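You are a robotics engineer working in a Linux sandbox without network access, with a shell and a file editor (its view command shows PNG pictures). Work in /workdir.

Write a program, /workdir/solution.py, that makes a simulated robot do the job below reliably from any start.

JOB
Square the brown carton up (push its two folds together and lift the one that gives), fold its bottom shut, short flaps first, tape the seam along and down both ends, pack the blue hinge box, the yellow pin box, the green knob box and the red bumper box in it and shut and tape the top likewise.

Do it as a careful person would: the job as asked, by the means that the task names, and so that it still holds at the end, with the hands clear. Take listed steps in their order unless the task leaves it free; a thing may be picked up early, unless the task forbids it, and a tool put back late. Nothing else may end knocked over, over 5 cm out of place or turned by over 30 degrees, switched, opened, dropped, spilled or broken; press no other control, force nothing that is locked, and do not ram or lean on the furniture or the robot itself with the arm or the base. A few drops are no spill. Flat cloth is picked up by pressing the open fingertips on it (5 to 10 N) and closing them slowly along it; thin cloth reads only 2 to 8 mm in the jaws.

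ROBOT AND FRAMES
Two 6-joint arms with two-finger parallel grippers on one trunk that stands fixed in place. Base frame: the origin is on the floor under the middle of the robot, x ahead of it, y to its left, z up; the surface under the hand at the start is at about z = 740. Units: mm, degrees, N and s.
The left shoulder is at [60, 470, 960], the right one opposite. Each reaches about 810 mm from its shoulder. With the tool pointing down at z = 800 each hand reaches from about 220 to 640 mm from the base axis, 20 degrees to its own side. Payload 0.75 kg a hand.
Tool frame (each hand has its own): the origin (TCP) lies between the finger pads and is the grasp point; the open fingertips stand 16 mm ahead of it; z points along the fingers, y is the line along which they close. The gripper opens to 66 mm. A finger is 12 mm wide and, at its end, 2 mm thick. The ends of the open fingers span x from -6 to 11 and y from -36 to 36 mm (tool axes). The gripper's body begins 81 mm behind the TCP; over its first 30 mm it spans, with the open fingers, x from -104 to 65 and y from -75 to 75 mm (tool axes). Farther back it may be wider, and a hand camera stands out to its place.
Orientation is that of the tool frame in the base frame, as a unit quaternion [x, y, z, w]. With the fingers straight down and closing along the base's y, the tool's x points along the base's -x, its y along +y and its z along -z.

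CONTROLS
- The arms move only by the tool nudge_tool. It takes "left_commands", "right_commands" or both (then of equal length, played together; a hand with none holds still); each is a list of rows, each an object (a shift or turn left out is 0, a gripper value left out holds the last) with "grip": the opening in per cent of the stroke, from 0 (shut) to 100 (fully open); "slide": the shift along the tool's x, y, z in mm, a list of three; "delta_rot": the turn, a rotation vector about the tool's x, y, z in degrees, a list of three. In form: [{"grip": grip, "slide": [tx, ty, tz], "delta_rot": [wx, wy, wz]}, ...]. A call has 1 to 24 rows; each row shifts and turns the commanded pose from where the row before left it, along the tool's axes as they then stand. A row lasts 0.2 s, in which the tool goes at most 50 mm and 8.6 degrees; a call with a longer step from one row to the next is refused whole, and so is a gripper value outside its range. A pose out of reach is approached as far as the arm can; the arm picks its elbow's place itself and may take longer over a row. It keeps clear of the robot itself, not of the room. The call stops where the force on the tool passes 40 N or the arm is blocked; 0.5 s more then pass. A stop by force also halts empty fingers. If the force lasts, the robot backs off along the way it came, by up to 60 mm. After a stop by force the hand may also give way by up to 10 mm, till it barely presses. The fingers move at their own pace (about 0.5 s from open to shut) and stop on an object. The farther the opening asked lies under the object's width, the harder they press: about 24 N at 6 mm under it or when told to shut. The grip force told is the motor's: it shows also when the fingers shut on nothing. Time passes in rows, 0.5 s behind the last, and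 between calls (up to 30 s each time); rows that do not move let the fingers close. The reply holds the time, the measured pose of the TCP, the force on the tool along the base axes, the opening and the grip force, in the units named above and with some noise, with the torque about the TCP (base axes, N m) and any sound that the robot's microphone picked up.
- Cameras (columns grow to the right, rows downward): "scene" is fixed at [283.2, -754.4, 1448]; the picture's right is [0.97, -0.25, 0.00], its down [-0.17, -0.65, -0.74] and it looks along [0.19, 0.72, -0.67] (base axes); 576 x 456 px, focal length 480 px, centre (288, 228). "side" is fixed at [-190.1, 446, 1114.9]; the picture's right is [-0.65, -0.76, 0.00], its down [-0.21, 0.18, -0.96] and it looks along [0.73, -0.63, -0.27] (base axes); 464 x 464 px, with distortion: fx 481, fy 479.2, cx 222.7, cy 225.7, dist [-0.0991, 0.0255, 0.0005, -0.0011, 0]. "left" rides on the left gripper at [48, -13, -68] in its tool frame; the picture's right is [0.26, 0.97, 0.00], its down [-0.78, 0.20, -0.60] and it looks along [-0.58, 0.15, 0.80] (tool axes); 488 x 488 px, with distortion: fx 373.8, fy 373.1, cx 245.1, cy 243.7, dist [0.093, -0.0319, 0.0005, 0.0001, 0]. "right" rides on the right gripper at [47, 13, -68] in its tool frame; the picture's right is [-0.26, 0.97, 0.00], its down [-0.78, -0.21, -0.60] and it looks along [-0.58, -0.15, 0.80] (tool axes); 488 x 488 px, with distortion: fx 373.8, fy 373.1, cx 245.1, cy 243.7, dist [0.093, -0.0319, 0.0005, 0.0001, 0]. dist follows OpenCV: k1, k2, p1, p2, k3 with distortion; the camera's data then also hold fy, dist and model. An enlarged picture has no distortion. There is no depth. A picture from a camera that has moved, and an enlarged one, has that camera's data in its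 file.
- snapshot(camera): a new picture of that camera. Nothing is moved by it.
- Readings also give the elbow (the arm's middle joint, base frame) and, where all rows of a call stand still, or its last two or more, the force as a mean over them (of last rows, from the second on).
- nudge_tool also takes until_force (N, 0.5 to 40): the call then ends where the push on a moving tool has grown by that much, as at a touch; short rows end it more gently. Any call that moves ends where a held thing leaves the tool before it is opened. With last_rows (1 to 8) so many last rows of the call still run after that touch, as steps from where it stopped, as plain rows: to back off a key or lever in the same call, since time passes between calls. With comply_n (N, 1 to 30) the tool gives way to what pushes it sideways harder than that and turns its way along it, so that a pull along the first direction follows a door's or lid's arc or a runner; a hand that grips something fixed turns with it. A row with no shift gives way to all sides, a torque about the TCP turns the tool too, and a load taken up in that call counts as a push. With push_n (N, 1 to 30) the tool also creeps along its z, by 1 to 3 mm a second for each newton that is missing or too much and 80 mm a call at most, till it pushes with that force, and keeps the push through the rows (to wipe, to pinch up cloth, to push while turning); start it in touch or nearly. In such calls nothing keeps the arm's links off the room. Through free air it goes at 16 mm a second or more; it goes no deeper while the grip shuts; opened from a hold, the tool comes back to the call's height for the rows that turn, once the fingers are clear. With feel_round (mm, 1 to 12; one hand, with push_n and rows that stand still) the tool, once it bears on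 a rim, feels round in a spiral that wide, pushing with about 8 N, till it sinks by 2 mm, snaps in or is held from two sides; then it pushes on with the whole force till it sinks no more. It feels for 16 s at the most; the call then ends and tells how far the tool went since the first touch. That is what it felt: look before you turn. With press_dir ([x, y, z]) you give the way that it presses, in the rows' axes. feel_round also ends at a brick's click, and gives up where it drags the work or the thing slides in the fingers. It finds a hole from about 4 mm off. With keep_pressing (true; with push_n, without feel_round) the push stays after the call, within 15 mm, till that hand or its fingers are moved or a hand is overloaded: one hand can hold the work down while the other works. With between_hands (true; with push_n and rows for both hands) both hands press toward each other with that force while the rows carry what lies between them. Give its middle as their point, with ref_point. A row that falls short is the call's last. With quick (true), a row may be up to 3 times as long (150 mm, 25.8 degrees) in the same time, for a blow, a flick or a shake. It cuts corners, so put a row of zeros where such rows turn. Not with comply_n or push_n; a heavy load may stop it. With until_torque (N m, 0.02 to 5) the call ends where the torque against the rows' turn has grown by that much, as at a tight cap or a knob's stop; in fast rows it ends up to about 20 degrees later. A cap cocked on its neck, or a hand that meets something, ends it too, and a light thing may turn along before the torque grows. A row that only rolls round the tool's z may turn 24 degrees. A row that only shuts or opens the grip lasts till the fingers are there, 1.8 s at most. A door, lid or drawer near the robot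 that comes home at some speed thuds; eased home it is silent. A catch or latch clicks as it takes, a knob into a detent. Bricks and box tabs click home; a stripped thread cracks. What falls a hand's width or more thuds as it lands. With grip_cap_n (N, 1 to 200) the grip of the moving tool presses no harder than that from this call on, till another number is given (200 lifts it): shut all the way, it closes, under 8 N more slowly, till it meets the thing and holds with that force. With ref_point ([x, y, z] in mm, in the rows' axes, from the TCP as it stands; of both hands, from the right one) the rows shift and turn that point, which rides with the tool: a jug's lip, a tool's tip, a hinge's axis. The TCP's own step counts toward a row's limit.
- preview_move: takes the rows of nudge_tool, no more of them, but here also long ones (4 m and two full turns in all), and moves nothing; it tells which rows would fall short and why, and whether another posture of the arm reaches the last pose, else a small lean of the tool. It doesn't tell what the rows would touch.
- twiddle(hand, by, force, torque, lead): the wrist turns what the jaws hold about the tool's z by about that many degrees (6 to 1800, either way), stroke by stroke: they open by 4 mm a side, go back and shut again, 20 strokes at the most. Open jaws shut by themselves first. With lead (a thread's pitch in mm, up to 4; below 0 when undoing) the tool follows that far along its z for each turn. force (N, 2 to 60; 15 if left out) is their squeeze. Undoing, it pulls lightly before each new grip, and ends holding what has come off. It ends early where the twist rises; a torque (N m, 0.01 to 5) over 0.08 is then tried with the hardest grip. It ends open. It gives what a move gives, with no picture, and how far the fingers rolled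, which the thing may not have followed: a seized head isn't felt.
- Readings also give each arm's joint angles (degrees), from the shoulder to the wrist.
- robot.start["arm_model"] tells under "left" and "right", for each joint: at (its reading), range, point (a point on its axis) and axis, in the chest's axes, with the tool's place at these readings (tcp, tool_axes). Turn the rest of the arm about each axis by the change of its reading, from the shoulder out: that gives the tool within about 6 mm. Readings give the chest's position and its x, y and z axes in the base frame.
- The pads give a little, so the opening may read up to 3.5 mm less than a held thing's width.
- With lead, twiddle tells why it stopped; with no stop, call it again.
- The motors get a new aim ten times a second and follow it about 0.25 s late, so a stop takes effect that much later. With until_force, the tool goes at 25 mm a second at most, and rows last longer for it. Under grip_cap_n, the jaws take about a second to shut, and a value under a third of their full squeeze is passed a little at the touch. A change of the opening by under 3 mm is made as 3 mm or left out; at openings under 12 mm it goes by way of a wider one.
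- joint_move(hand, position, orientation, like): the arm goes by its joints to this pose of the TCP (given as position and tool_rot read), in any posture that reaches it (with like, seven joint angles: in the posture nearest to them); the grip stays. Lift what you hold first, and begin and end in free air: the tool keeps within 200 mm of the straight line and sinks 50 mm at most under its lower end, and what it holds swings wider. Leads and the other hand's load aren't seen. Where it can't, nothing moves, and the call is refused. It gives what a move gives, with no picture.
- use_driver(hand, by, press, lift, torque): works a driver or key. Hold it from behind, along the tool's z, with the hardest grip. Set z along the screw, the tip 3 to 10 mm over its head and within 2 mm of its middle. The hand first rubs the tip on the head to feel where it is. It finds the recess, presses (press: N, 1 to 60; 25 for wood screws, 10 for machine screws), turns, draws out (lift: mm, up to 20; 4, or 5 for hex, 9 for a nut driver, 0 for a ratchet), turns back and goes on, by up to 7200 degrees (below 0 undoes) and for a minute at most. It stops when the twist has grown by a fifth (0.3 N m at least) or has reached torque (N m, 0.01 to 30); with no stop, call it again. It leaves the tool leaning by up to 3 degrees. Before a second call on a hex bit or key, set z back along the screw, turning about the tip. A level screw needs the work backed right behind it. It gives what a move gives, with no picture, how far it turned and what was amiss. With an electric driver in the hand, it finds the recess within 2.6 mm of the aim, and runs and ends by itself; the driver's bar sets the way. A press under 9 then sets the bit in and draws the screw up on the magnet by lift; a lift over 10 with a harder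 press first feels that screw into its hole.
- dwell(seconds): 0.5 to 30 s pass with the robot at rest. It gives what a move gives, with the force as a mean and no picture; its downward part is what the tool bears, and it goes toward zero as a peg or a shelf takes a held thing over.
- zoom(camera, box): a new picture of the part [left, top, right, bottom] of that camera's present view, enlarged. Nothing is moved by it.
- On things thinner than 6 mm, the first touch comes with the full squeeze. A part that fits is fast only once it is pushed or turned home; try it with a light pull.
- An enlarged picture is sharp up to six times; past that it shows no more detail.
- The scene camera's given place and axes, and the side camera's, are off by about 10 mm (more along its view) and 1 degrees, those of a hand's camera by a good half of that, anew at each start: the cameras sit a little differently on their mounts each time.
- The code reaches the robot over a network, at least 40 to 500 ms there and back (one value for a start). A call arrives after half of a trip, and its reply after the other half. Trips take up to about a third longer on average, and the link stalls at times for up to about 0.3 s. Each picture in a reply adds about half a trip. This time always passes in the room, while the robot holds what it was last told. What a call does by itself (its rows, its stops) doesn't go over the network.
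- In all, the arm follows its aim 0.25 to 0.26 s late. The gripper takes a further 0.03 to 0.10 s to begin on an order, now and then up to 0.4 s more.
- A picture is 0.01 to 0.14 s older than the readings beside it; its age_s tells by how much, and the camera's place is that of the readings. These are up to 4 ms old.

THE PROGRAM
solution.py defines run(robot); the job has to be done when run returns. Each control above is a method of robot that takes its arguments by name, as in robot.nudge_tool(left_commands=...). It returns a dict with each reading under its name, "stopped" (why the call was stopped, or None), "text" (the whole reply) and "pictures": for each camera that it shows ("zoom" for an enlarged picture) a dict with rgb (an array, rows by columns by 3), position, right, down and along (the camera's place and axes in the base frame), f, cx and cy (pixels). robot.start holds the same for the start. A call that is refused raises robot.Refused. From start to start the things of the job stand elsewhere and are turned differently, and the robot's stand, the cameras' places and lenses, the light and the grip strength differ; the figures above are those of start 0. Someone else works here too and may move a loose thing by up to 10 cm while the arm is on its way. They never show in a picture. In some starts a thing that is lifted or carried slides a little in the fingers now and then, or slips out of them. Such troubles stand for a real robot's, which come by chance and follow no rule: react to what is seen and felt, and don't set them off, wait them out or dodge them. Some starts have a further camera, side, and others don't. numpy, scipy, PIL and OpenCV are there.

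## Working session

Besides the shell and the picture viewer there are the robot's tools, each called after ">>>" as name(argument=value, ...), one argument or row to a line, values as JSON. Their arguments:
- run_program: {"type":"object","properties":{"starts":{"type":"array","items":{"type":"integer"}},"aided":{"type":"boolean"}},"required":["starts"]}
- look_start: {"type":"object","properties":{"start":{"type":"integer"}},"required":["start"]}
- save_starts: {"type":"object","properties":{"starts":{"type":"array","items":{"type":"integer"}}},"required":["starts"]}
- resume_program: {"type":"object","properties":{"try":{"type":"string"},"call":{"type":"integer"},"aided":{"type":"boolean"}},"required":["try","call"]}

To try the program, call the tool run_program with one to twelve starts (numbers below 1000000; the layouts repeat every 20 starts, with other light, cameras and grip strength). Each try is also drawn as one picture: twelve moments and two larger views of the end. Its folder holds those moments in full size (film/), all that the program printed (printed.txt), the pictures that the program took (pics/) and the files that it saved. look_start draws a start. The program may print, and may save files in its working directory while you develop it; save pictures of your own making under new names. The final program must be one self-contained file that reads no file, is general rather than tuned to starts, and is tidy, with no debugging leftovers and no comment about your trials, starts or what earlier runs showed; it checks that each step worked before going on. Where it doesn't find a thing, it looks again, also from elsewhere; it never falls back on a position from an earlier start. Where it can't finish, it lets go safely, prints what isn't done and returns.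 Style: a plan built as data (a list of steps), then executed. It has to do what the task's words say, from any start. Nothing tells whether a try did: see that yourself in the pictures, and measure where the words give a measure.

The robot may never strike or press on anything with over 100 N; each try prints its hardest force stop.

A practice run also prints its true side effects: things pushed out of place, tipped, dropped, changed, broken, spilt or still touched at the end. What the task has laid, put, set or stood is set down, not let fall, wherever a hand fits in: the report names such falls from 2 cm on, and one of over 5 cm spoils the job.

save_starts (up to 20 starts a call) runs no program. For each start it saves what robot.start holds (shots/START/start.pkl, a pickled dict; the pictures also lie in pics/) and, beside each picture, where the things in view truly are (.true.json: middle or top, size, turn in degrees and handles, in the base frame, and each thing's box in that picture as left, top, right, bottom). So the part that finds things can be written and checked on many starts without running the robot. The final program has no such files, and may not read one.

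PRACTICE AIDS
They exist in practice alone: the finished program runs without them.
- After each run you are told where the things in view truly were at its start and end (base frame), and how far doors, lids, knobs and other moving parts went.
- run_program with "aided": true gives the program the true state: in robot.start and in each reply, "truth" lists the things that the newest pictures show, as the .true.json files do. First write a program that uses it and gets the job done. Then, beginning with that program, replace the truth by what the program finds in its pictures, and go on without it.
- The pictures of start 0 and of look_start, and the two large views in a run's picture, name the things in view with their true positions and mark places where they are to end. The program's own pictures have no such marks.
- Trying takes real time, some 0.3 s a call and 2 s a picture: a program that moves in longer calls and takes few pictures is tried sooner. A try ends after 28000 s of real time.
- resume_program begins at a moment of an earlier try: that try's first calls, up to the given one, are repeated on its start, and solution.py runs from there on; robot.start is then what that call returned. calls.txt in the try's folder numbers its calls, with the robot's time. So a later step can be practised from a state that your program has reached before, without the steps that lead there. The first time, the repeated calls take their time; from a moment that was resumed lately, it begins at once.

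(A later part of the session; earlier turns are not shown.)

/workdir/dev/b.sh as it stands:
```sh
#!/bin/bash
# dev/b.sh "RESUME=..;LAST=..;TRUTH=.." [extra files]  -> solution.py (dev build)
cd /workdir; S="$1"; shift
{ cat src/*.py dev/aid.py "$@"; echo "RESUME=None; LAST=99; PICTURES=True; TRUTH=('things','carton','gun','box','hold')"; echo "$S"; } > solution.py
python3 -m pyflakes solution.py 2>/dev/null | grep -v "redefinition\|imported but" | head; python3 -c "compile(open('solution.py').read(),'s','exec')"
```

```bash
cd /workdir; cat dev/aid.py
```

```text
# ---- development overlay
import os, pickle, time, sys
np.set_printoptions(precision=1, suppress=True, linewidth=200)
DRY = 'dry' in globals()
class Counting:
    def __init__(s, robot, n=0):
        s._r = robot; s.n = n; s.start = robot.start; s.Refused = robot.Refused; s.truth = robot.start.get('truth'); s.known = {}
    def __getattr__(s, name):
        f = getattr(s._r, name)
        def g(**kw):
            s.n += 1; r = f(**kw)
            if r.get('truth'): s.truth = r['truth']
            if r.get('stopped'): say(f'   #{s.n} STOPPED: {r["stopped"]}', True)
            for k in r:
                if 'sound' in k or 'heard' in k: say(f'   #{s.n} {k} {r[k]}')
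            odd = [l for l in r.get('text', '').splitlines() if not l.startswith(('clock', 'left', 'right', 'chest', 'heard', 'truth', 'stops so far')) and name in ('nudge_tool', 'joint_move')]
            if odd and not r.get('stopped'): say(f'   #{s.n} text: {str(odd)[:300]}')
            return r
        return g
def say(s, loud=False):
    s = s.replace(', ', ',')
    if DRY: return
    with open('notes.txt', 'a') as f: f.write(s + '\n')
    if loud: print(s)
class _P(pickle.Pickler):
    def persistent_id(s, o):
        if isinstance(o, type) and globals().get(o.__name__) is o and o.__name__ != 'Rotation': return 'c:' + o.__name__
        if isinstance(o, Counting): return 'robot'
        if isinstance(o, np.ndarray) and o.dtype == np.uint8 and o.ndim == 3: return b'png' + cv2.imencode('.png', o)[1].tobytes()
def dump(name, job, obj):
    if DRY: return
    with open(name, 'wb') as f: pickle.dump(job.rig.robot.n, f); _P(f, 4).dump(obj)
def undump(path, robot=None):
    with open(path, 'rb') as f:
        n = pickle.load(f); c = Counting(robot, n) if robot else None
        class U(pickle.Unpickler):
            def persistent_load(s, i):
                if isinstance(i, bytes): return cv2.imdecode(np.frombuffer(i[3:], np.uint8), 1)
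                return c if i == 'robot' else globals()[i[2:]]
        return U(f).load()
def short_names(truth): return {t['name'].replace('brown carton ', '').replace('brown ', ''): t for t in truth or []}
def things(job): return short_names(job.rig.robot.truth)
def true_carton(T, guess):
    th = 90.
    for n in ('left wall', 'right wall'):
        if n in T: th = T[n]['now']
    if 'back wall' in T: th = 180 - T['back wall']['now']
    d = vec(-cos(th), sin(th), 0); n = vec(sin(th), cos(th), 0)
    W = {'front': -85 * d - Y * 1.75, 'back': 85 * d + Y * 1.75, 'left': 120 * X + 1.75 * n, 'right': -120 * X - 1.75 * n}
    A = []; B = []
    for k, w in W.items():
        t = T.get('carton' if k == 'front' else k + ' wall')
        if t: A.append(w); B.append(t['centre'])
        for e, s in (('top', 1), ('bottom', -1)):
            t = T.get(f'{k} {e} flap')
            if t: A.append(w + Z * s * (50.6 if k in ('front', 'back') else 47)); B.append(t['pivot'])
    if len(A) < 3: return None
    A = np.array(A); B = np.array(B); R = Rotation.align_vectors(B - B.mean(0), A - A.mean(0))[0].as_matrix()
    K = Pose(B.mean(0) - R @ A.mean(0), R)
    top = guess is not None and np.mean(guess.lower) > 45
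    names = ('left', 'back', 'right', 'front') if top else ('left', 'front', 'right', 'back')
    upper = [T.get(f"{k} {'top' if top else 'bottom'} flap", {}).get('now', guess.upper[i] if guess else 0) for i, k in enumerate(names)]
    return Carton(K if top else K @ Pose(R=rx(180)), th - 90 if top else 90 - th, upper, 90. if top else 0.)
def level(P):
    if abs(P.R[2, 2]) > .7: return placed(*P.p, P.yaw)
    return placed(*P.p, P.yaw, -90)
def true_hold(job, T, twisted=False):
    t = T.get('red tape gun')
    if t is None: return None
    P = job.rig.pose('right').inv(); c = P(t['centre']); d = c - P(t['handles'][0])
    w = -unit(np.cross(d, Y)); u = turn(-w * atan2(17, 93.4)) @ unit(d); H = Pose(c, np.column_stack([u, np.cross(w, u), w]))
    v = H.R[:, 1]
    return H if twisted else H.turned(np.degrees(np.cross(v, np.sign(v[1]) * Y)), np.zeros(3))
def true_flat(t): return placed(*t['centre'][:2], t['foot_top_z'][0], t['yaw'])
def force(rig, h):
    arm = rig.arms[h]; q = arm.read_joints(rig.reply); aim = arm.joints(rig.sent[h], rig.aim[h])
    if aim is None: return np.zeros(3)
    J = np.column_stack([arm.give(q + arm.zero, e) for e in np.eye(3)]); d = aim - q - arm.sag(q + arm.zero) - arm.FRICTION * rig.trend[h]
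    w = 1 / (arm.FRICTION + 0.1); return np.linalg.lstsq(J * w[:, None], d * w, rcond=None)[0]
def ints(v): return str(np.round(v).astype(int).tolist())
def record(job, kind, view, **more):
    dump(f'see_{job.rig.robot.n:03d}_{kind}.pk', job, dict(job=job, view=view, truth=job.rig.robot.truth, **more))
def note(job, text, *cams):
    rig = job.rig
    if DRY: return
    T = things(job); s = f'#{rig.robot.n} {text}'
    for h in HANDS:
        if norm(rig.joints(h) - rig.PARKED[h]) > 9 and norm(rig.pose(h).p - job.carton.pose.p) < 450: s += f" {h[0].upper()}e{ints(rig.pose(h).p - rig.aimed(h).p)} f{ints(force(rig, h))} w{rig.width(h):.0f}"
    c = true_carton(T, job.carton)
    if c:
        s += f" | d{ints(job.carton.pose.R.T @ (c.pose.p - job.carton.pose.p))} r{ints(turn_of(job.carton.pose.R.T @ c.pose.R))} k{c.skew:.0f} u{ints(c.upper)}"
    if c and text.startswith('tips'):
        s += ''.join(f" {h[0]}{ints(c.pose.inv()(rig.pose(h)([vec(3, k * (rig.width(h) / 2 + 1), 16) for k in (1, -1)])))}" for h in HANDS if not rig.parked(h)) + f' low{corners(c.solids())[:, 2].min() - TABLE:.0f}'
    if job.hold is not None and true_hold(job, T) and c:
        H = true_hold(job, T, True); g = true_hold(job, T).inv(); G = rig.pose('right') @ H; u = c.pose.R.T @ G.R[:, 0]
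        s += f" | roller{ints(c.pose.inv()(G(Gun.ROLLER)) - Carton.LID * Z)} lean{atan2(-u[0], -u[2]):.0f}"
    for n, b in job.boxes.items():
        if n not in rig.blocks and n in T and c and text in ('set down', 'out'): s += f" {n[0]}{ints(c.pose.inv()(T[n]['centre']))}t{T[n]['tilt']}"
    say(s)
    if PICTURES:
        for h in cams: record(job, 'note' + h[0], rig.look(h), text=text)
def show_state(job):
    T = things(job); c = true_carton(T, job.carton)
    return f"{ints(c.pose.p)} yaw{c.pose.yaw:.0f} k{c.skew:.0f} u{ints(c.upper)}" if c else ''
REAL = {k: globals().get(k) for k in ('recognise', 'fit_hold', 'fit_joint_zeros', 'standing_board')}
JOB = []
def true_pose(job, thing):
    T = things(job)
    if thing.name == 'carton':
        c = true_carton(T, thing); return c and c.pose
    t = T.get('red tape gun' if thing.name == 'tape gun' else thing.name)
    return t and true_flat(t) + 29 * Z * (thing.name == 'tape gun')
def recognise(picture, thing, around=None):
    job = JOB[0]
    if DRY:
        if around is not None: thing.pose = level(true_pose(job, thing) or placed(470, -560, 769, 5))
        return True
    record(job, thing.name.split()[0], picture.view, thing=thing, around=around); before = thing.pose; t = time.time()
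    ok = REAL['recognise'](picture, thing, around); P = true_pose(job, thing)
    if not ok and around is not None: return ok
    s = f'#{job.rig.robot.n} saw {thing.name.split()[0]} {ok} q{picture.quality(picture.polish(thing)):.2f} at{ints(thing.pose.p)} {thing.pose.yaw:.0f}'
    if around is None: s += f' moved{ints((thing.pose.p - before.p)[:2])} {wrap(thing.pose.yaw - before.yaw):.0f}'
    if P: s += f' err{ints(thing.pose.p - P.p)} {wrap(thing.pose.yaw - P.yaw, 180):.1f}'
    if P and thing.name == 'carton': c = true_carton(things(job), thing); s += f' k{thing.skew:.0f}/{c.skew:.0f} u{ints(thing.upper)}/{ints(c.upper)}'
    say(s); return ok
def fit_hold(job, view):
    if DRY: return job.hold
    record(job, 'hold', view)
    H = REAL['fit_hold'](job, view); g = job.hold.inv()
    note(job, f"hold{ints(g.p)} phi{atan2(-g.R[2, 2], g.R[0, 2]):.0f} " + (f"tw{np.degrees(np.arcsin(H.inv().R[0, 1])):.0f} roller{ints((job.carton.pose.inv() @ job.rig.pose('right') @ H)(Gun.ROLLER) - Carton.LID * Z)}" if H else 'LOST')); return H
def fit_joint_zeros(rig, views, pairs):
    if DRY: return {'a': 999}
    n = REAL['fit_joint_zeros'](rig, views, pairs); dump('survey.pk', JOB[0], dict(job=JOB[0], views=views, pairs=pairs))
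    say(f"   calibrated {n} {rig.arms['left'].zero} {rig.arms['right'].zero}"); return n
def standing_board(spots):
    if DRY: return Thing(Pose((615, -230, 740), ry(18)), cuboid((0, -240, -5), (120, 240, 285)))
    b = REAL['standing_board'](spots); c = corners(b.solids()) if b.parts else np.zeros((1, 3)); say(f'   board {ints(c.min(0))} {ints(c.max(0))}'); return b
_glance = glance
def glance(job, thing, hand):
    if DRY: return True
    rig = job.rig; look = rig.look; before = thing.pose; seen = []
    rig.look = lambda h: seen.append(look(h)) or seen[0]
    was = copy(thing); ok = _glance(job, thing, hand); del rig.look; P = true_pose(job, thing)
    record(job, 'glance', seen[0], thing=was)
    say(f'#{rig.robot.n} glance {thing.name.split()[0]} {ok} q{Picture(seen[0]).quality(thing):.2f} moved{ints(thing.pose.p - before.p)} {wrap(thing.pose.yaw - before.yaw):.0f}' + (f' err{ints(thing.pose.p - P.p)} {wrap(thing.pose.yaw - P.yaw, 180):.1f}' if P else ''))
    return ok
_tape_shows = tape_shows
def tape_shows(picture, carton, points):
    if DRY: return True
    ok = _tape_shows(picture, carton, points); m, *s = [picture.redness(carton.pose(points + y * Y)) for y in (0, 40, -40)]
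    say(f'   tape {ok} {ints(100 * (m - np.max(s, 0)))}'); return ok
def run(robot):
    first = 0
    if RESUME:
        job, first = undump(f'/workdir/runs/{RESUME}.ck', robot); job.rig.robot.truth = job.rig.reply.get('truth')
        if DRY: dry.rig = job.rig
    else: job = Job(Counting(robot))
    JOB[:] = [job]
    if 'gun' in job.rig.blocks: job.rig.blocks['tape gun'] = job.rig.blocks.pop('gun')
    exec(globals().get('PATCH', ''))
    for i, (what, step, *arguments) in enumerate(PLAN):
        if i < first: continue
        if i >= LAST: break
        say(f'== {i} {what}'); t = time.time()
        try: step(job, *arguments)
        except (Failed, robot.Refused) as why:
            say(f'FAILED {i} {what} at #{job.rig.robot.n}: {why}', True); note(job, 'failed')
            if DRY: raise
            return
        if DRY: dry_tell(job, f'{i} {what}'); continue
        job.rig.wait(); dump(f'{i + 1:02d}.ck', job, (job, i + 1))
        say(f'-- {i + 1:02d}.ck call {job.rig.robot.n} {time.time() - t:.0f}s {show_state(job)}')
    print('ran to the end', job.rig.robot.n, show_state(job))
```

```bash
cd /workdir; dev/b.sh ""
```

```text
# NOTES (dev only)
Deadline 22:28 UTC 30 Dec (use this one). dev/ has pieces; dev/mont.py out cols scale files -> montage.
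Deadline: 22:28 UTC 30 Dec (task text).
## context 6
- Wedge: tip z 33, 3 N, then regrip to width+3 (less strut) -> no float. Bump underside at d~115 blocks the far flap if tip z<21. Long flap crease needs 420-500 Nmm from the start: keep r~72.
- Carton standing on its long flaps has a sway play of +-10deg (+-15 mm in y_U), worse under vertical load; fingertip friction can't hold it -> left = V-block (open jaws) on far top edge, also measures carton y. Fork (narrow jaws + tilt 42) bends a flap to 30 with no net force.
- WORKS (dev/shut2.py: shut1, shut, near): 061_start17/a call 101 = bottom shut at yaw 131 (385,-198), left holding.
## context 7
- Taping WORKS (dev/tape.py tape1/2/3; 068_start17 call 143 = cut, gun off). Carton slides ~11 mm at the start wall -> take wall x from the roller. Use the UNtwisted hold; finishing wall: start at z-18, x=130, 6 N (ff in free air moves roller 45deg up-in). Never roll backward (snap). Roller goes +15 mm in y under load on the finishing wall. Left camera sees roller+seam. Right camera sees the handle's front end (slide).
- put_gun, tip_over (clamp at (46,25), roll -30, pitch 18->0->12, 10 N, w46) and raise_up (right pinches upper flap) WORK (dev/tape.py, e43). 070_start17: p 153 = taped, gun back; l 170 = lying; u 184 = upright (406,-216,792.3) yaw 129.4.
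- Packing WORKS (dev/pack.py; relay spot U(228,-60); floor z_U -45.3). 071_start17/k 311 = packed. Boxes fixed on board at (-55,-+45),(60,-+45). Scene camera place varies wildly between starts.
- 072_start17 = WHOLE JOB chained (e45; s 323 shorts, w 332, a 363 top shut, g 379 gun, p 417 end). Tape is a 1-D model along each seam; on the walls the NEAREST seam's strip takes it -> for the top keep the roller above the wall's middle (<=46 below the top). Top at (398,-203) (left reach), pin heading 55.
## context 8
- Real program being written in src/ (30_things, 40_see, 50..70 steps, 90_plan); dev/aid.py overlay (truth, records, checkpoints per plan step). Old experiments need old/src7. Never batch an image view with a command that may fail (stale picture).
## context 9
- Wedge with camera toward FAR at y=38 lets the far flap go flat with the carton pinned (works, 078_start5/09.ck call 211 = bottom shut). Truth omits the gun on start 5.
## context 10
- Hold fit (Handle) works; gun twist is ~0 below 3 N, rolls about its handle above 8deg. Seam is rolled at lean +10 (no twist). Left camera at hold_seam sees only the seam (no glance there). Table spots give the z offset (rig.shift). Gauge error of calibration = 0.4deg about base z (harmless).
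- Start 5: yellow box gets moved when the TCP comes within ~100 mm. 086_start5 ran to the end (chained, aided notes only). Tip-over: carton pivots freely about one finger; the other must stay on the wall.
```

>>> run_program(
  starts=[0,1],
  aided=true,
)

```text
start 0: the program ran to its end; ended at 362 s after 175 calls; force stops 0; side effects: none; picture: runs/087_start0/film.png
truly, at the start (base frame, mm): brown carton middle [431.0, -144.0, 742.0], turned -105.0 degrees; blue hinge box middle [395.0, 180.0, 769.0], turned -90.0 degrees; brown carton inside top [388.0, -132.0, 828.0], turned -105.0 degrees; yellow pin box middle [395.0, 65.0, 764.0], turned -90.0 degrees; green knob box middle [485.0, 180.0, 769.0], turned -90.0 degrees; red bumper box middle [485.0, 65.0, 761.0], turned -90.0 degrees; brown carton front bottom flap middle [341.0, -119.0, 742.0], turned to 0.0 degrees (shut 90.0, open 0.0); brown carton left bottom flap middle [354.0, -86.0, 749.0], turned to 0.0 degrees (shut 90.0, open 0.0); brown carton left wall middle [440.0, -110.0, 749.0], turned to 2.0 degrees (shut 90.0, open 0.0); brown carton back bottom flap middle [296.0, -283.0, 752.0], turned to 0.0 degrees (shut 90.0, open 0.0); brown carton back wall middle [386.0, -307.0, 752.0], turned to 178.0 degrees (shut 90.0, open 0.0); brown carton right bottom flap middle [290.0, -318.0, 745.0], turned to -0.0 degrees (shut 90.0, open 0.0); brown carton left top flap middle [527.0, -133.0, 749.0], turned to 0.0 degrees (shut 90.0, open 0.0); brown carton right wall middle [377.0, -342.0, 745.0], turned to 2.0 degrees (shut 90.0, open 0.0); brown carton front top flap middle [522.0, -168.0, 742.0], turned to 0.0 degrees (shut 90.0, open 0.0); brown carton back top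 flap middle [477.0, -332.0, 752.0], turned to 0.0 degrees (shut 90.0, open 0.0)
truly, at the end (base frame, mm): brown carton middle [382.0, -214.0, 742.0], turned -95.0 degrees; blue hinge box middle [395.0, 180.0, 769.0], turned -90.0 degrees; brown carton inside top [337.0, -210.0, 828.0], turned -95.0 degrees; yellow pin box middle [395.0, 65.0, 764.0], turned -90.0 degrees; green knob box middle [485.0, 180.0, 769.0], turned -90.0 degrees; red bumper box middle [485.0, 65.0, 761.0], turned -90.0 degrees; brown carton back wall middle [382.0, -216.0, 915.0], turned to 90.7 degrees (shut 90.0, open 0.0); brown carton back bottom flap middle [288.0, -208.0, 915.0], turned to 0.2 degrees (shut 90.0, open 0.0); brown carton back top flap middle [475.0, -223.0, 915.0], turned to 0.0 degrees (shut 90.0, open 0.0); brown carton right wall middle [372.0, -336.0, 829.0], turned to 89.3 degrees (shut 90.0, open 0.0); brown carton right bottom flap middle [282.0, -329.0, 828.0], turned to -0.0 degrees (shut 90.0, open 0.0); brown carton right top flap middle [462.0, -343.0, 828.0], turned to -0.1 degrees (shut 90.0, open 0.0); brown carton left wall middle [392.0, -93.0, 829.0], turned to 89.3 degrees (shut 90.0, open 0.0); brown carton left bottom flap middle [302.0, -86.0, 829.0], turned to 0.0 degrees (shut 90.0, open 0.0); brown carton left top flap middle [481.0, -101.0, 829.0], turned to 0.0 degrees (shut 90.0, open 0.0); spares board middle [440.0, 125.0, 744.0], turned -90.0 degrees
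truly, parts that move: brown carton front bottom flap turns from 90 (shut) to 0 (open) degrees: 0 at the start, 0 to 0.3 on the way, 0.3 at the end; brown carton left bottom flap turns from 90 (shut) to 0 (open) degrees: 0 at the start, 0 to 0 on the way, 0 at the end; brown carton left wall turns from 90 (shut) to 0 (open) degrees: 2 at the start, 2 to 135 on the way, 89.3 at the end; brown carton back bottom flap turns from 90 (shut) to 0 (open) degrees: 0 at the start, 0 to 0.2 on the way, 0.2 at the end; brown carton back wall turns from 90 (shut) to 0 (open) degrees: 178 at the start, 45 to 178 on the way, 90.7 at the end; brown carton right bottom flap turns from 90 (shut) to 0 (open) degrees: -0 at the start, -0 to -0 on the way, -0 at the end; brown carton left top flap turns from 90 (shut) to 0 (open) degrees: 0 at the start, 0 to 0 on the way, 0 at the end; brown carton right wall turns from 90 (shut) to 0 (open) degrees: 2 at the start, 2 to 135 on the way, 89.3 at the end
FAILED 3 stand it bottom up at #175: the carton is not to be seen as it should be

start 1: the program ran to its end; ended at 235 s after 118 calls; force stops 0; side effects: none; picture: runs/087_start1/film.png
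truly, at the start (base frame, mm): brown carton middle [467.0, -139.0, 742.0], turned -100.0 degrees; blue hinge box middle [405.0, 196.0, 769.0], turned -94.0 degrees; brown carton inside top [423.0, -131.0, 828.0], turned -100.0 degrees; yellow pin box middle [397.0, 81.0, 764.0], turned -94.0 degrees; green knob box middle [495.0, 189.0, 769.0], turned -94.0 degrees; red bumper box middle [487.0, 75.0, 761.0], turned -94.0 degrees; brown carton left bottom flap middle [384.0, -89.0, 749.0], turned to 0.0 degrees (shut 90.0, open 0.0); brown carton front bottom flap middle [375.0, -123.0, 742.0], turned to 0.0 degrees (shut 90.0, open 0.0); brown carton left wall middle [473.0, -104.0, 749.0], turned to 2.0 degrees (shut 90.0, open 0.0); brown carton back bottom flap middle [346.0, -290.0, 752.0], turned to 0.0 degrees (shut 90.0, open 0.0); brown carton back wall middle [439.0, -306.0, 752.0], turned to 178.0 degrees (shut 90.0, open 0.0); spares board middle [446.0, 138.0, 744.0], turned -94.0 degrees; brown carton left top flap middle [562.0, -119.0, 749.0], turned to 0.0 degrees (shut 90.0, open 0.0); brown carton front top flap middle [560.0, -154.0, 742.0], turned to 0.0 degrees (shut 90.0, open 0.0); brown carton right bottom flap middle [344.0, -326.0, 745.0], turned to -0.0 degrees (shut 90.0, open 0.0); brown carton right wall middle [433.0, -341.0, 745.0], turned to 2.0 degrees (shut 90.0, open 0.0)
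truly, at the end (base frame, mm): brown carton middle [366.0, -161.0, 742.0], turned -83.0 degrees; blue hinge box middle [405.0, 196.0, 769.0], turned -94.0 degrees; brown carton inside top [322.0, -166.0, 828.0], turned -83.0 degrees; yellow pin box middle [397.0, 81.0, 764.0], turned -94.0 degrees; green knob box middle [495.0, 189.0, 769.0], turned -94.0 degrees; red bumper box middle [487.0, 75.0, 761.0], turned -94.0 degrees; brown carton back wall middle [386.0, -330.0, 752.0], turned to 178.0 degrees (shut 90.0, open 0.0); brown carton left wall middle [362.0, -126.0, 749.0], turned to 2.0 degrees (shut 90.0, open 0.0); brown carton back bottom flap middle [292.0, -340.0, 752.0], turned to 0.0 degrees (shut 90.0, open 0.0); brown carton front bottom flap middle [273.0, -172.0, 742.0], turned to 0.0 degrees (shut 90.0, open 0.0); brown carton back top flap middle [479.0, -319.0, 752.0], turned to 0.0 degrees (shut 90.0, open 0.0); brown carton front top flap middle [459.0, -150.0, 742.0], turned to 0.0 degrees (shut 90.0, open 0.0); brown carton left bottom flap middle [273.0, -136.0, 749.0], turned to 0.1 degrees (shut 90.0, open 0.0); brown carton left top flap middle [451.0, -116.0, 749.0], turned to 0.0 degrees (shut 90.0, open 0.0); red tape gun middle [482.0, -538.0, 769.0], turned 4.0 degrees; carton leaflet middle [750.0, -225.0, 873.0], turned -97.0 degrees
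truly, parts that move: brown carton left bottom flap turns from 90 (shut) to 0 (open) degrees: 0 at the start, 0 to 0.1 on the way, 0.1 at the end; brown carton front bottom flap turns from 90 (shut) to 0 (open) degrees: 0 at the start, 0 to 0 on the way, 0 at the end; brown carton left wall turns from 90 (shut) to 0 (open) degrees: 2 at the start, 2 to 2 on the way, 2 at the end; brown carton back bottom flap turns from 90 (shut) to 0 (open) degrees: 0 at the start, 0 to 0 on the way, 0 at the end; brown carton back wall turns from 90 (shut) to 0 (open) degrees: 178 at the start, 178 to 178 on the way, 178 at the end; brown carton left top flap turns from 90 (shut) to 0 (open) degrees: 0 at the start, 0 to 0 on the way, 0 at the end; brown carton front top flap turns from 90 (shut) to 0 (open) degrees: 0 at the start, 0 to 0 on the way, 0 at the end; brown carton right bottom flap turns from 90 (shut) to 0 (open) degrees: -0 at the start, -0 to -0 on the way, -0 at the end
FAILED 1 slide the flat carton within reach at #118: the flat carton does not slide into place
```

```bash
cd /workdir; cat runs/087_start0/notes.txt; echo; cat runs/087_start1/notes.txt
```

```text
== 0 set the arms and find the things
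   calibrated {'left': 1765,'right': 2619} [-0.8  0.   0.3  2.8  0.9  1.6] [-1.5  0.  -0.3  4.3  1.8 -2.3]
#42 lift -0.3 | d[-226,0,-409] r[0,15,0] k88 u[0,0,0,0]
   board [617,-470,692] [842,9,1025]
#45 saw carton True q0.13 at[482,335,746] 91 err[73,560,0] 15.9 k88/88 u[0,0,0,0]/[0,0,0,0]
#45 saw blue True q0.18 at[391,182,747] 91 err[-4,2,-2] 1.2
#45 saw yellow True q0.15 at[392,66,746] 91 err[-3,1,-3] 1.3
#45 saw green True q0.19 at[480,182,749] 91 err[-5,2,0] 0.8
#45 saw red True q0.14 at[480,67,749] 93 err[-5,2,0] 2.8
#52 saw tape True q0.26 at[467,-568,769] 17 err[-4,0,0] -0.7
-- 01.ck call 53 100s [409,-226,747] yaw75 k88 u[0,0,0,0]
== 1 slide the flat carton within reach
#56 saw carton False q0.09 at[482,335,746] 91 moved[0,0] 0 err[74,560,1] 16.0 k88/88 u[0,0,0,0]/[0,0,0,0]
#63 saw carton True q0.19 at[405,-223,746] 75 err[-4,3,-1] -0.1 k88/88 u[0,0,0,0]/[0,0,0,0]
#66 saw carton True q0.18 at[403,-223,746] 75 moved[-2,-1] -0 err[-6,2,-1] -0.2 k88/88 u[0,0,0,0]/[0,0,0,0]
#74 saw carton True q0.18 at[426,-253,746] 76 moved[3,-8] -2 err[-5,-2,0] -0.0 k88/88 u[0,0,0,0]/[0,0,0,0]
#83 saw carton True q0.20 at[428,-251,746] 76 moved[10,1] -14 err[-3,0,0] -0.0 k88/88 u[0,0,0,0]/[0,0,0,0]
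#86 saw carton True q0.18 at[426,-252,746] 76 moved[-3,-1] -0 err[-5,-1,-1] -0.1 k88/88 u[0,0,0,0]/[0,0,0,0]
#94 saw carton True q0.19 at[444,-250,746] 86 moved[26,1] -4 err[-3,1,0] -0.3 k88/88 u[0,0,0,0]/[0,0,0,0]
#98 saw carton True q0.18 at[441,-252,746] 86 moved[-3,-2] 0 err[-5,-1,-1] -0.1 k88/88 u[0,0,0,0]/[0,0,0,0]
#106 saw carton True q0.21 at[374,-239,746] 90 moved[-7,6] 0 err[-5,2,0] 0.1 k88/88 u[0,0,0,0]/[0,0,0,0]
-- 02.ck call 107 121s [379,-242,747] yaw90 k88 u[0,0,0,0]
== 2 square the carton up
#110 saw carton True q0.21 at[373,-239,746] 90 moved[0,0] 0 err[-6,3,0] 0.2 k88/88 u[0,0,0,0]/[0,0,0,0]
#115 touch firm Le[-3,0,1] f[1,0,-8] w0 Re[-2,-2,2] f[3,2,-13] w64 | d[-2,-1,-6] r[0,0,0] k88 u[0,0,0,0]
#116 touch light Le[-3,0,0] f[0,1,-4] w0 Re[-2,-2,1] f[1,2,-8] w65 | d[-2,-1,-6] r[0,0,0] k88 u[0,0,0,0]
#123 opening: nearer 18.4 of 18.6 raised [-0.6  0.5] Le[-3,2,-3] f[2,-12,-2] w0 Re[3,2,4] f[3,8,-6] w66 | d[-10,-49,-7] r[0,1,0] k53 u[0,0,0,0]
#129 overbent Le[-1,1,0] f[1,-1,-2] w0 Re[2,-2,-1] f[1,1,-6] w66 | d[39,-57,-9] r[0,2,0] k-45 u[0,0,0,0]
#134 saw carton True q0.16 at[377,-259,828] 89 moved[3,-5] -2 err[-4,2,0] 0.1 k0/1 u[0,0,0,0]/[0,0,0,0]
-- 03.ck call 135 78s [381,-261,829] yaw89 k1 u[0,0,0,0]
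== 3 stand it bottom up
#143 tips clamped Le[1,0,4] f[-1,1,1] w66 Re[-1,-1,2] f[1,1,-1] w66 | d[-2,0,-4] r[0,0,0] k1 u[0,0,0,0] l[[126,-60,4],[126,7,3]] r[[-122,-58,5],[-122,9,5]] low-0
#145 tips 2 Le[0,0,-1] f[0,0,0] w66 Re[-2,-1,1] f[1,1,0] w66 | d[13,0,-2] r[0,0,0] k-1 u[0,0,0,0] l[[128,-136,-15],[128,-72,6]] r[[-120,-138,-16],[-120,-74,5]] low0
#146 tips 3 Le[-1,0,-2] f[-1,2,0] w66 Re[-1,-1,1] f[2,1,0] w66 | d[30,0,-1] r[0,1,0] k-8 u[0,0,0,0] l[[139,-121,-38],[138,-73,10]] r[[-109,-126,-43],[-110,-78,5]] low0
#148 tips 5 Le[1,1,-2] f[-1,1,1] w66 Re[0,-1,2] f[0,1,0] w66 | d[65,2,0] r[0,1,0] k-14 u[0,0,0,0] l[[151,-83,-57],[148,-83,10]] r[[-98,-87,-67],[-100,-86,0]] low-0
#156 saw carton False q0.03 at[385,-170,876] 90 moved[0,0] 0 err[3,45,48] 4.7 k0/1 u[0,0,0,0]/[0,0,0,0]
#159 saw carton False q0.02 at[385,-170,876] 90 moved[0,0] 0 err[3,45,48] 4.7 k0/1 u[0,0,0,0]/[0,0,0,0]
#162 saw carton False q0.05 at[385,-170,876] 90 moved[0,0] 0 err[3,45,48] 4.7 k0/1 u[0,0,0,0]/[0,0,0,0]
#169 saw carton True q0.13 at[426,-191,876] 85 err[45,24,48] -0.1 k0/1 u[0,0,0,0]/[0,0,0,0]
#172 saw carton False q0.08 at[426,-191,876] 85 moved[0,0] 0 err[45,24,48] -0.1 k0/1 u[0,0,0,0]/[0,0,0,0]
#175 saw carton False q0.03 at[426,-191,876] 85 moved[0,0] 0 err[45,24,48] -0.1 k0/1 u[0,0,0,0]/[0,0,0,0]
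FAILED 3 stand it bottom up at #175: the carton is not to be seen as it should be
#175 failed Re[-1,0,1] f[0,0,1] w66 | d[-27,42,-48] r[-90,0,0] k1 u[0,0,0,0]

== 0 set the arms and find the things
   calibrated {'left': 3020,'right': 2934} [-1.2 -0.  -0.3  2.3 -2.1  0.9] [-1.4 -0.2 -0.3  2.7  0.3 -1.7]
#42 lift -2.1 | d[-223,0,-453] r[0,10,0] k88 u[0,0,0,0]
   board [588,-465,692] [854,22,1023]
#45 saw blue True q0.17 at[412,195,747] 86 err[7,-1,-2] 0.1
#45 saw yellow True q0.16 at[403,80,746] 87 err[6,-1,-3] 0.6
#45 saw green True q0.17 at[502,188,746] 85 err[7,-1,-3] -0.8
#45 saw red True q0.14 at[493,74,748] 84 err[6,-1,-1] -2.0
#49 saw carton True q0.21 at[455,-227,746] 80 err[2,-5,-1] -0.7 k88/88 u[0,0,0,0]/[0,0,0,0]
#52 saw tape True q0.29 at[481,-543,769] 4 err[-1,-5,0] 0.1
-- 01.ck call 53 107s [453,-223,747] yaw80 k88 u[0,0,0,0]
== 1 slide the flat carton within reach
#56 saw carton True q0.23 at[455,-227,746] 80 moved[0,0] 0 err[2,-5,0] -0.7 k88/88 u[0,0,0,0]/[0,0,0,0]
#64 saw carton True q0.22 at[420,-244,746] 84 moved[-3,1] 2 err[1,-3,-1] -0.6 k88/88 u[0,0,0,0]/[0,0,0,0]
#72 saw carton True q0.23 at[426,-246,746] 89 moved[9,-1] -1 err[2,-4,0] -0.6 k88/88 u[0,0,0,0]/[0,0,0,0]
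#80 saw carton True q0.24 at[380,-244,746] 98 moved[-1,1] 8 err[2,-3,0] -0.6 k88/88 u[0,0,0,0]/[0,0,0,0]
#88 saw carton True q0.21 at[425,-247,746] 91 moved[2,-2] -5 err[2,-3,0] -0.6 k88/88 u[0,0,0,0]/[0,0,0,0]
#96 saw carton True q0.24 at[379,-245,746] 97 moved[-2,0] 7 err[2,-3,0] -0.7 k88/88 u[0,0,0,0]/[0,0,0,0]
#104 saw carton True q0.22 at[424,-245,746] 95 moved[1,0] -1 err[2,-3,0] -0.6 k88/88 u[0,0,0,0]/[0,0,0,0]
#112 saw carton True q0.19 at[429,-243,746] 93 moved[3,2] 3 err[4,0,-1] -0.2 k88/88 u[0,0,0,0]/[0,0,0,0]
FAILED 1 slide the flat carton within reach at #118: the flat carton does not slide into place
#118 failed Re[-3,2,1] f[1,0,-1] w66 | d[0,-1,5] r[0,-7,0] k88 u[0,0,0,0]
```

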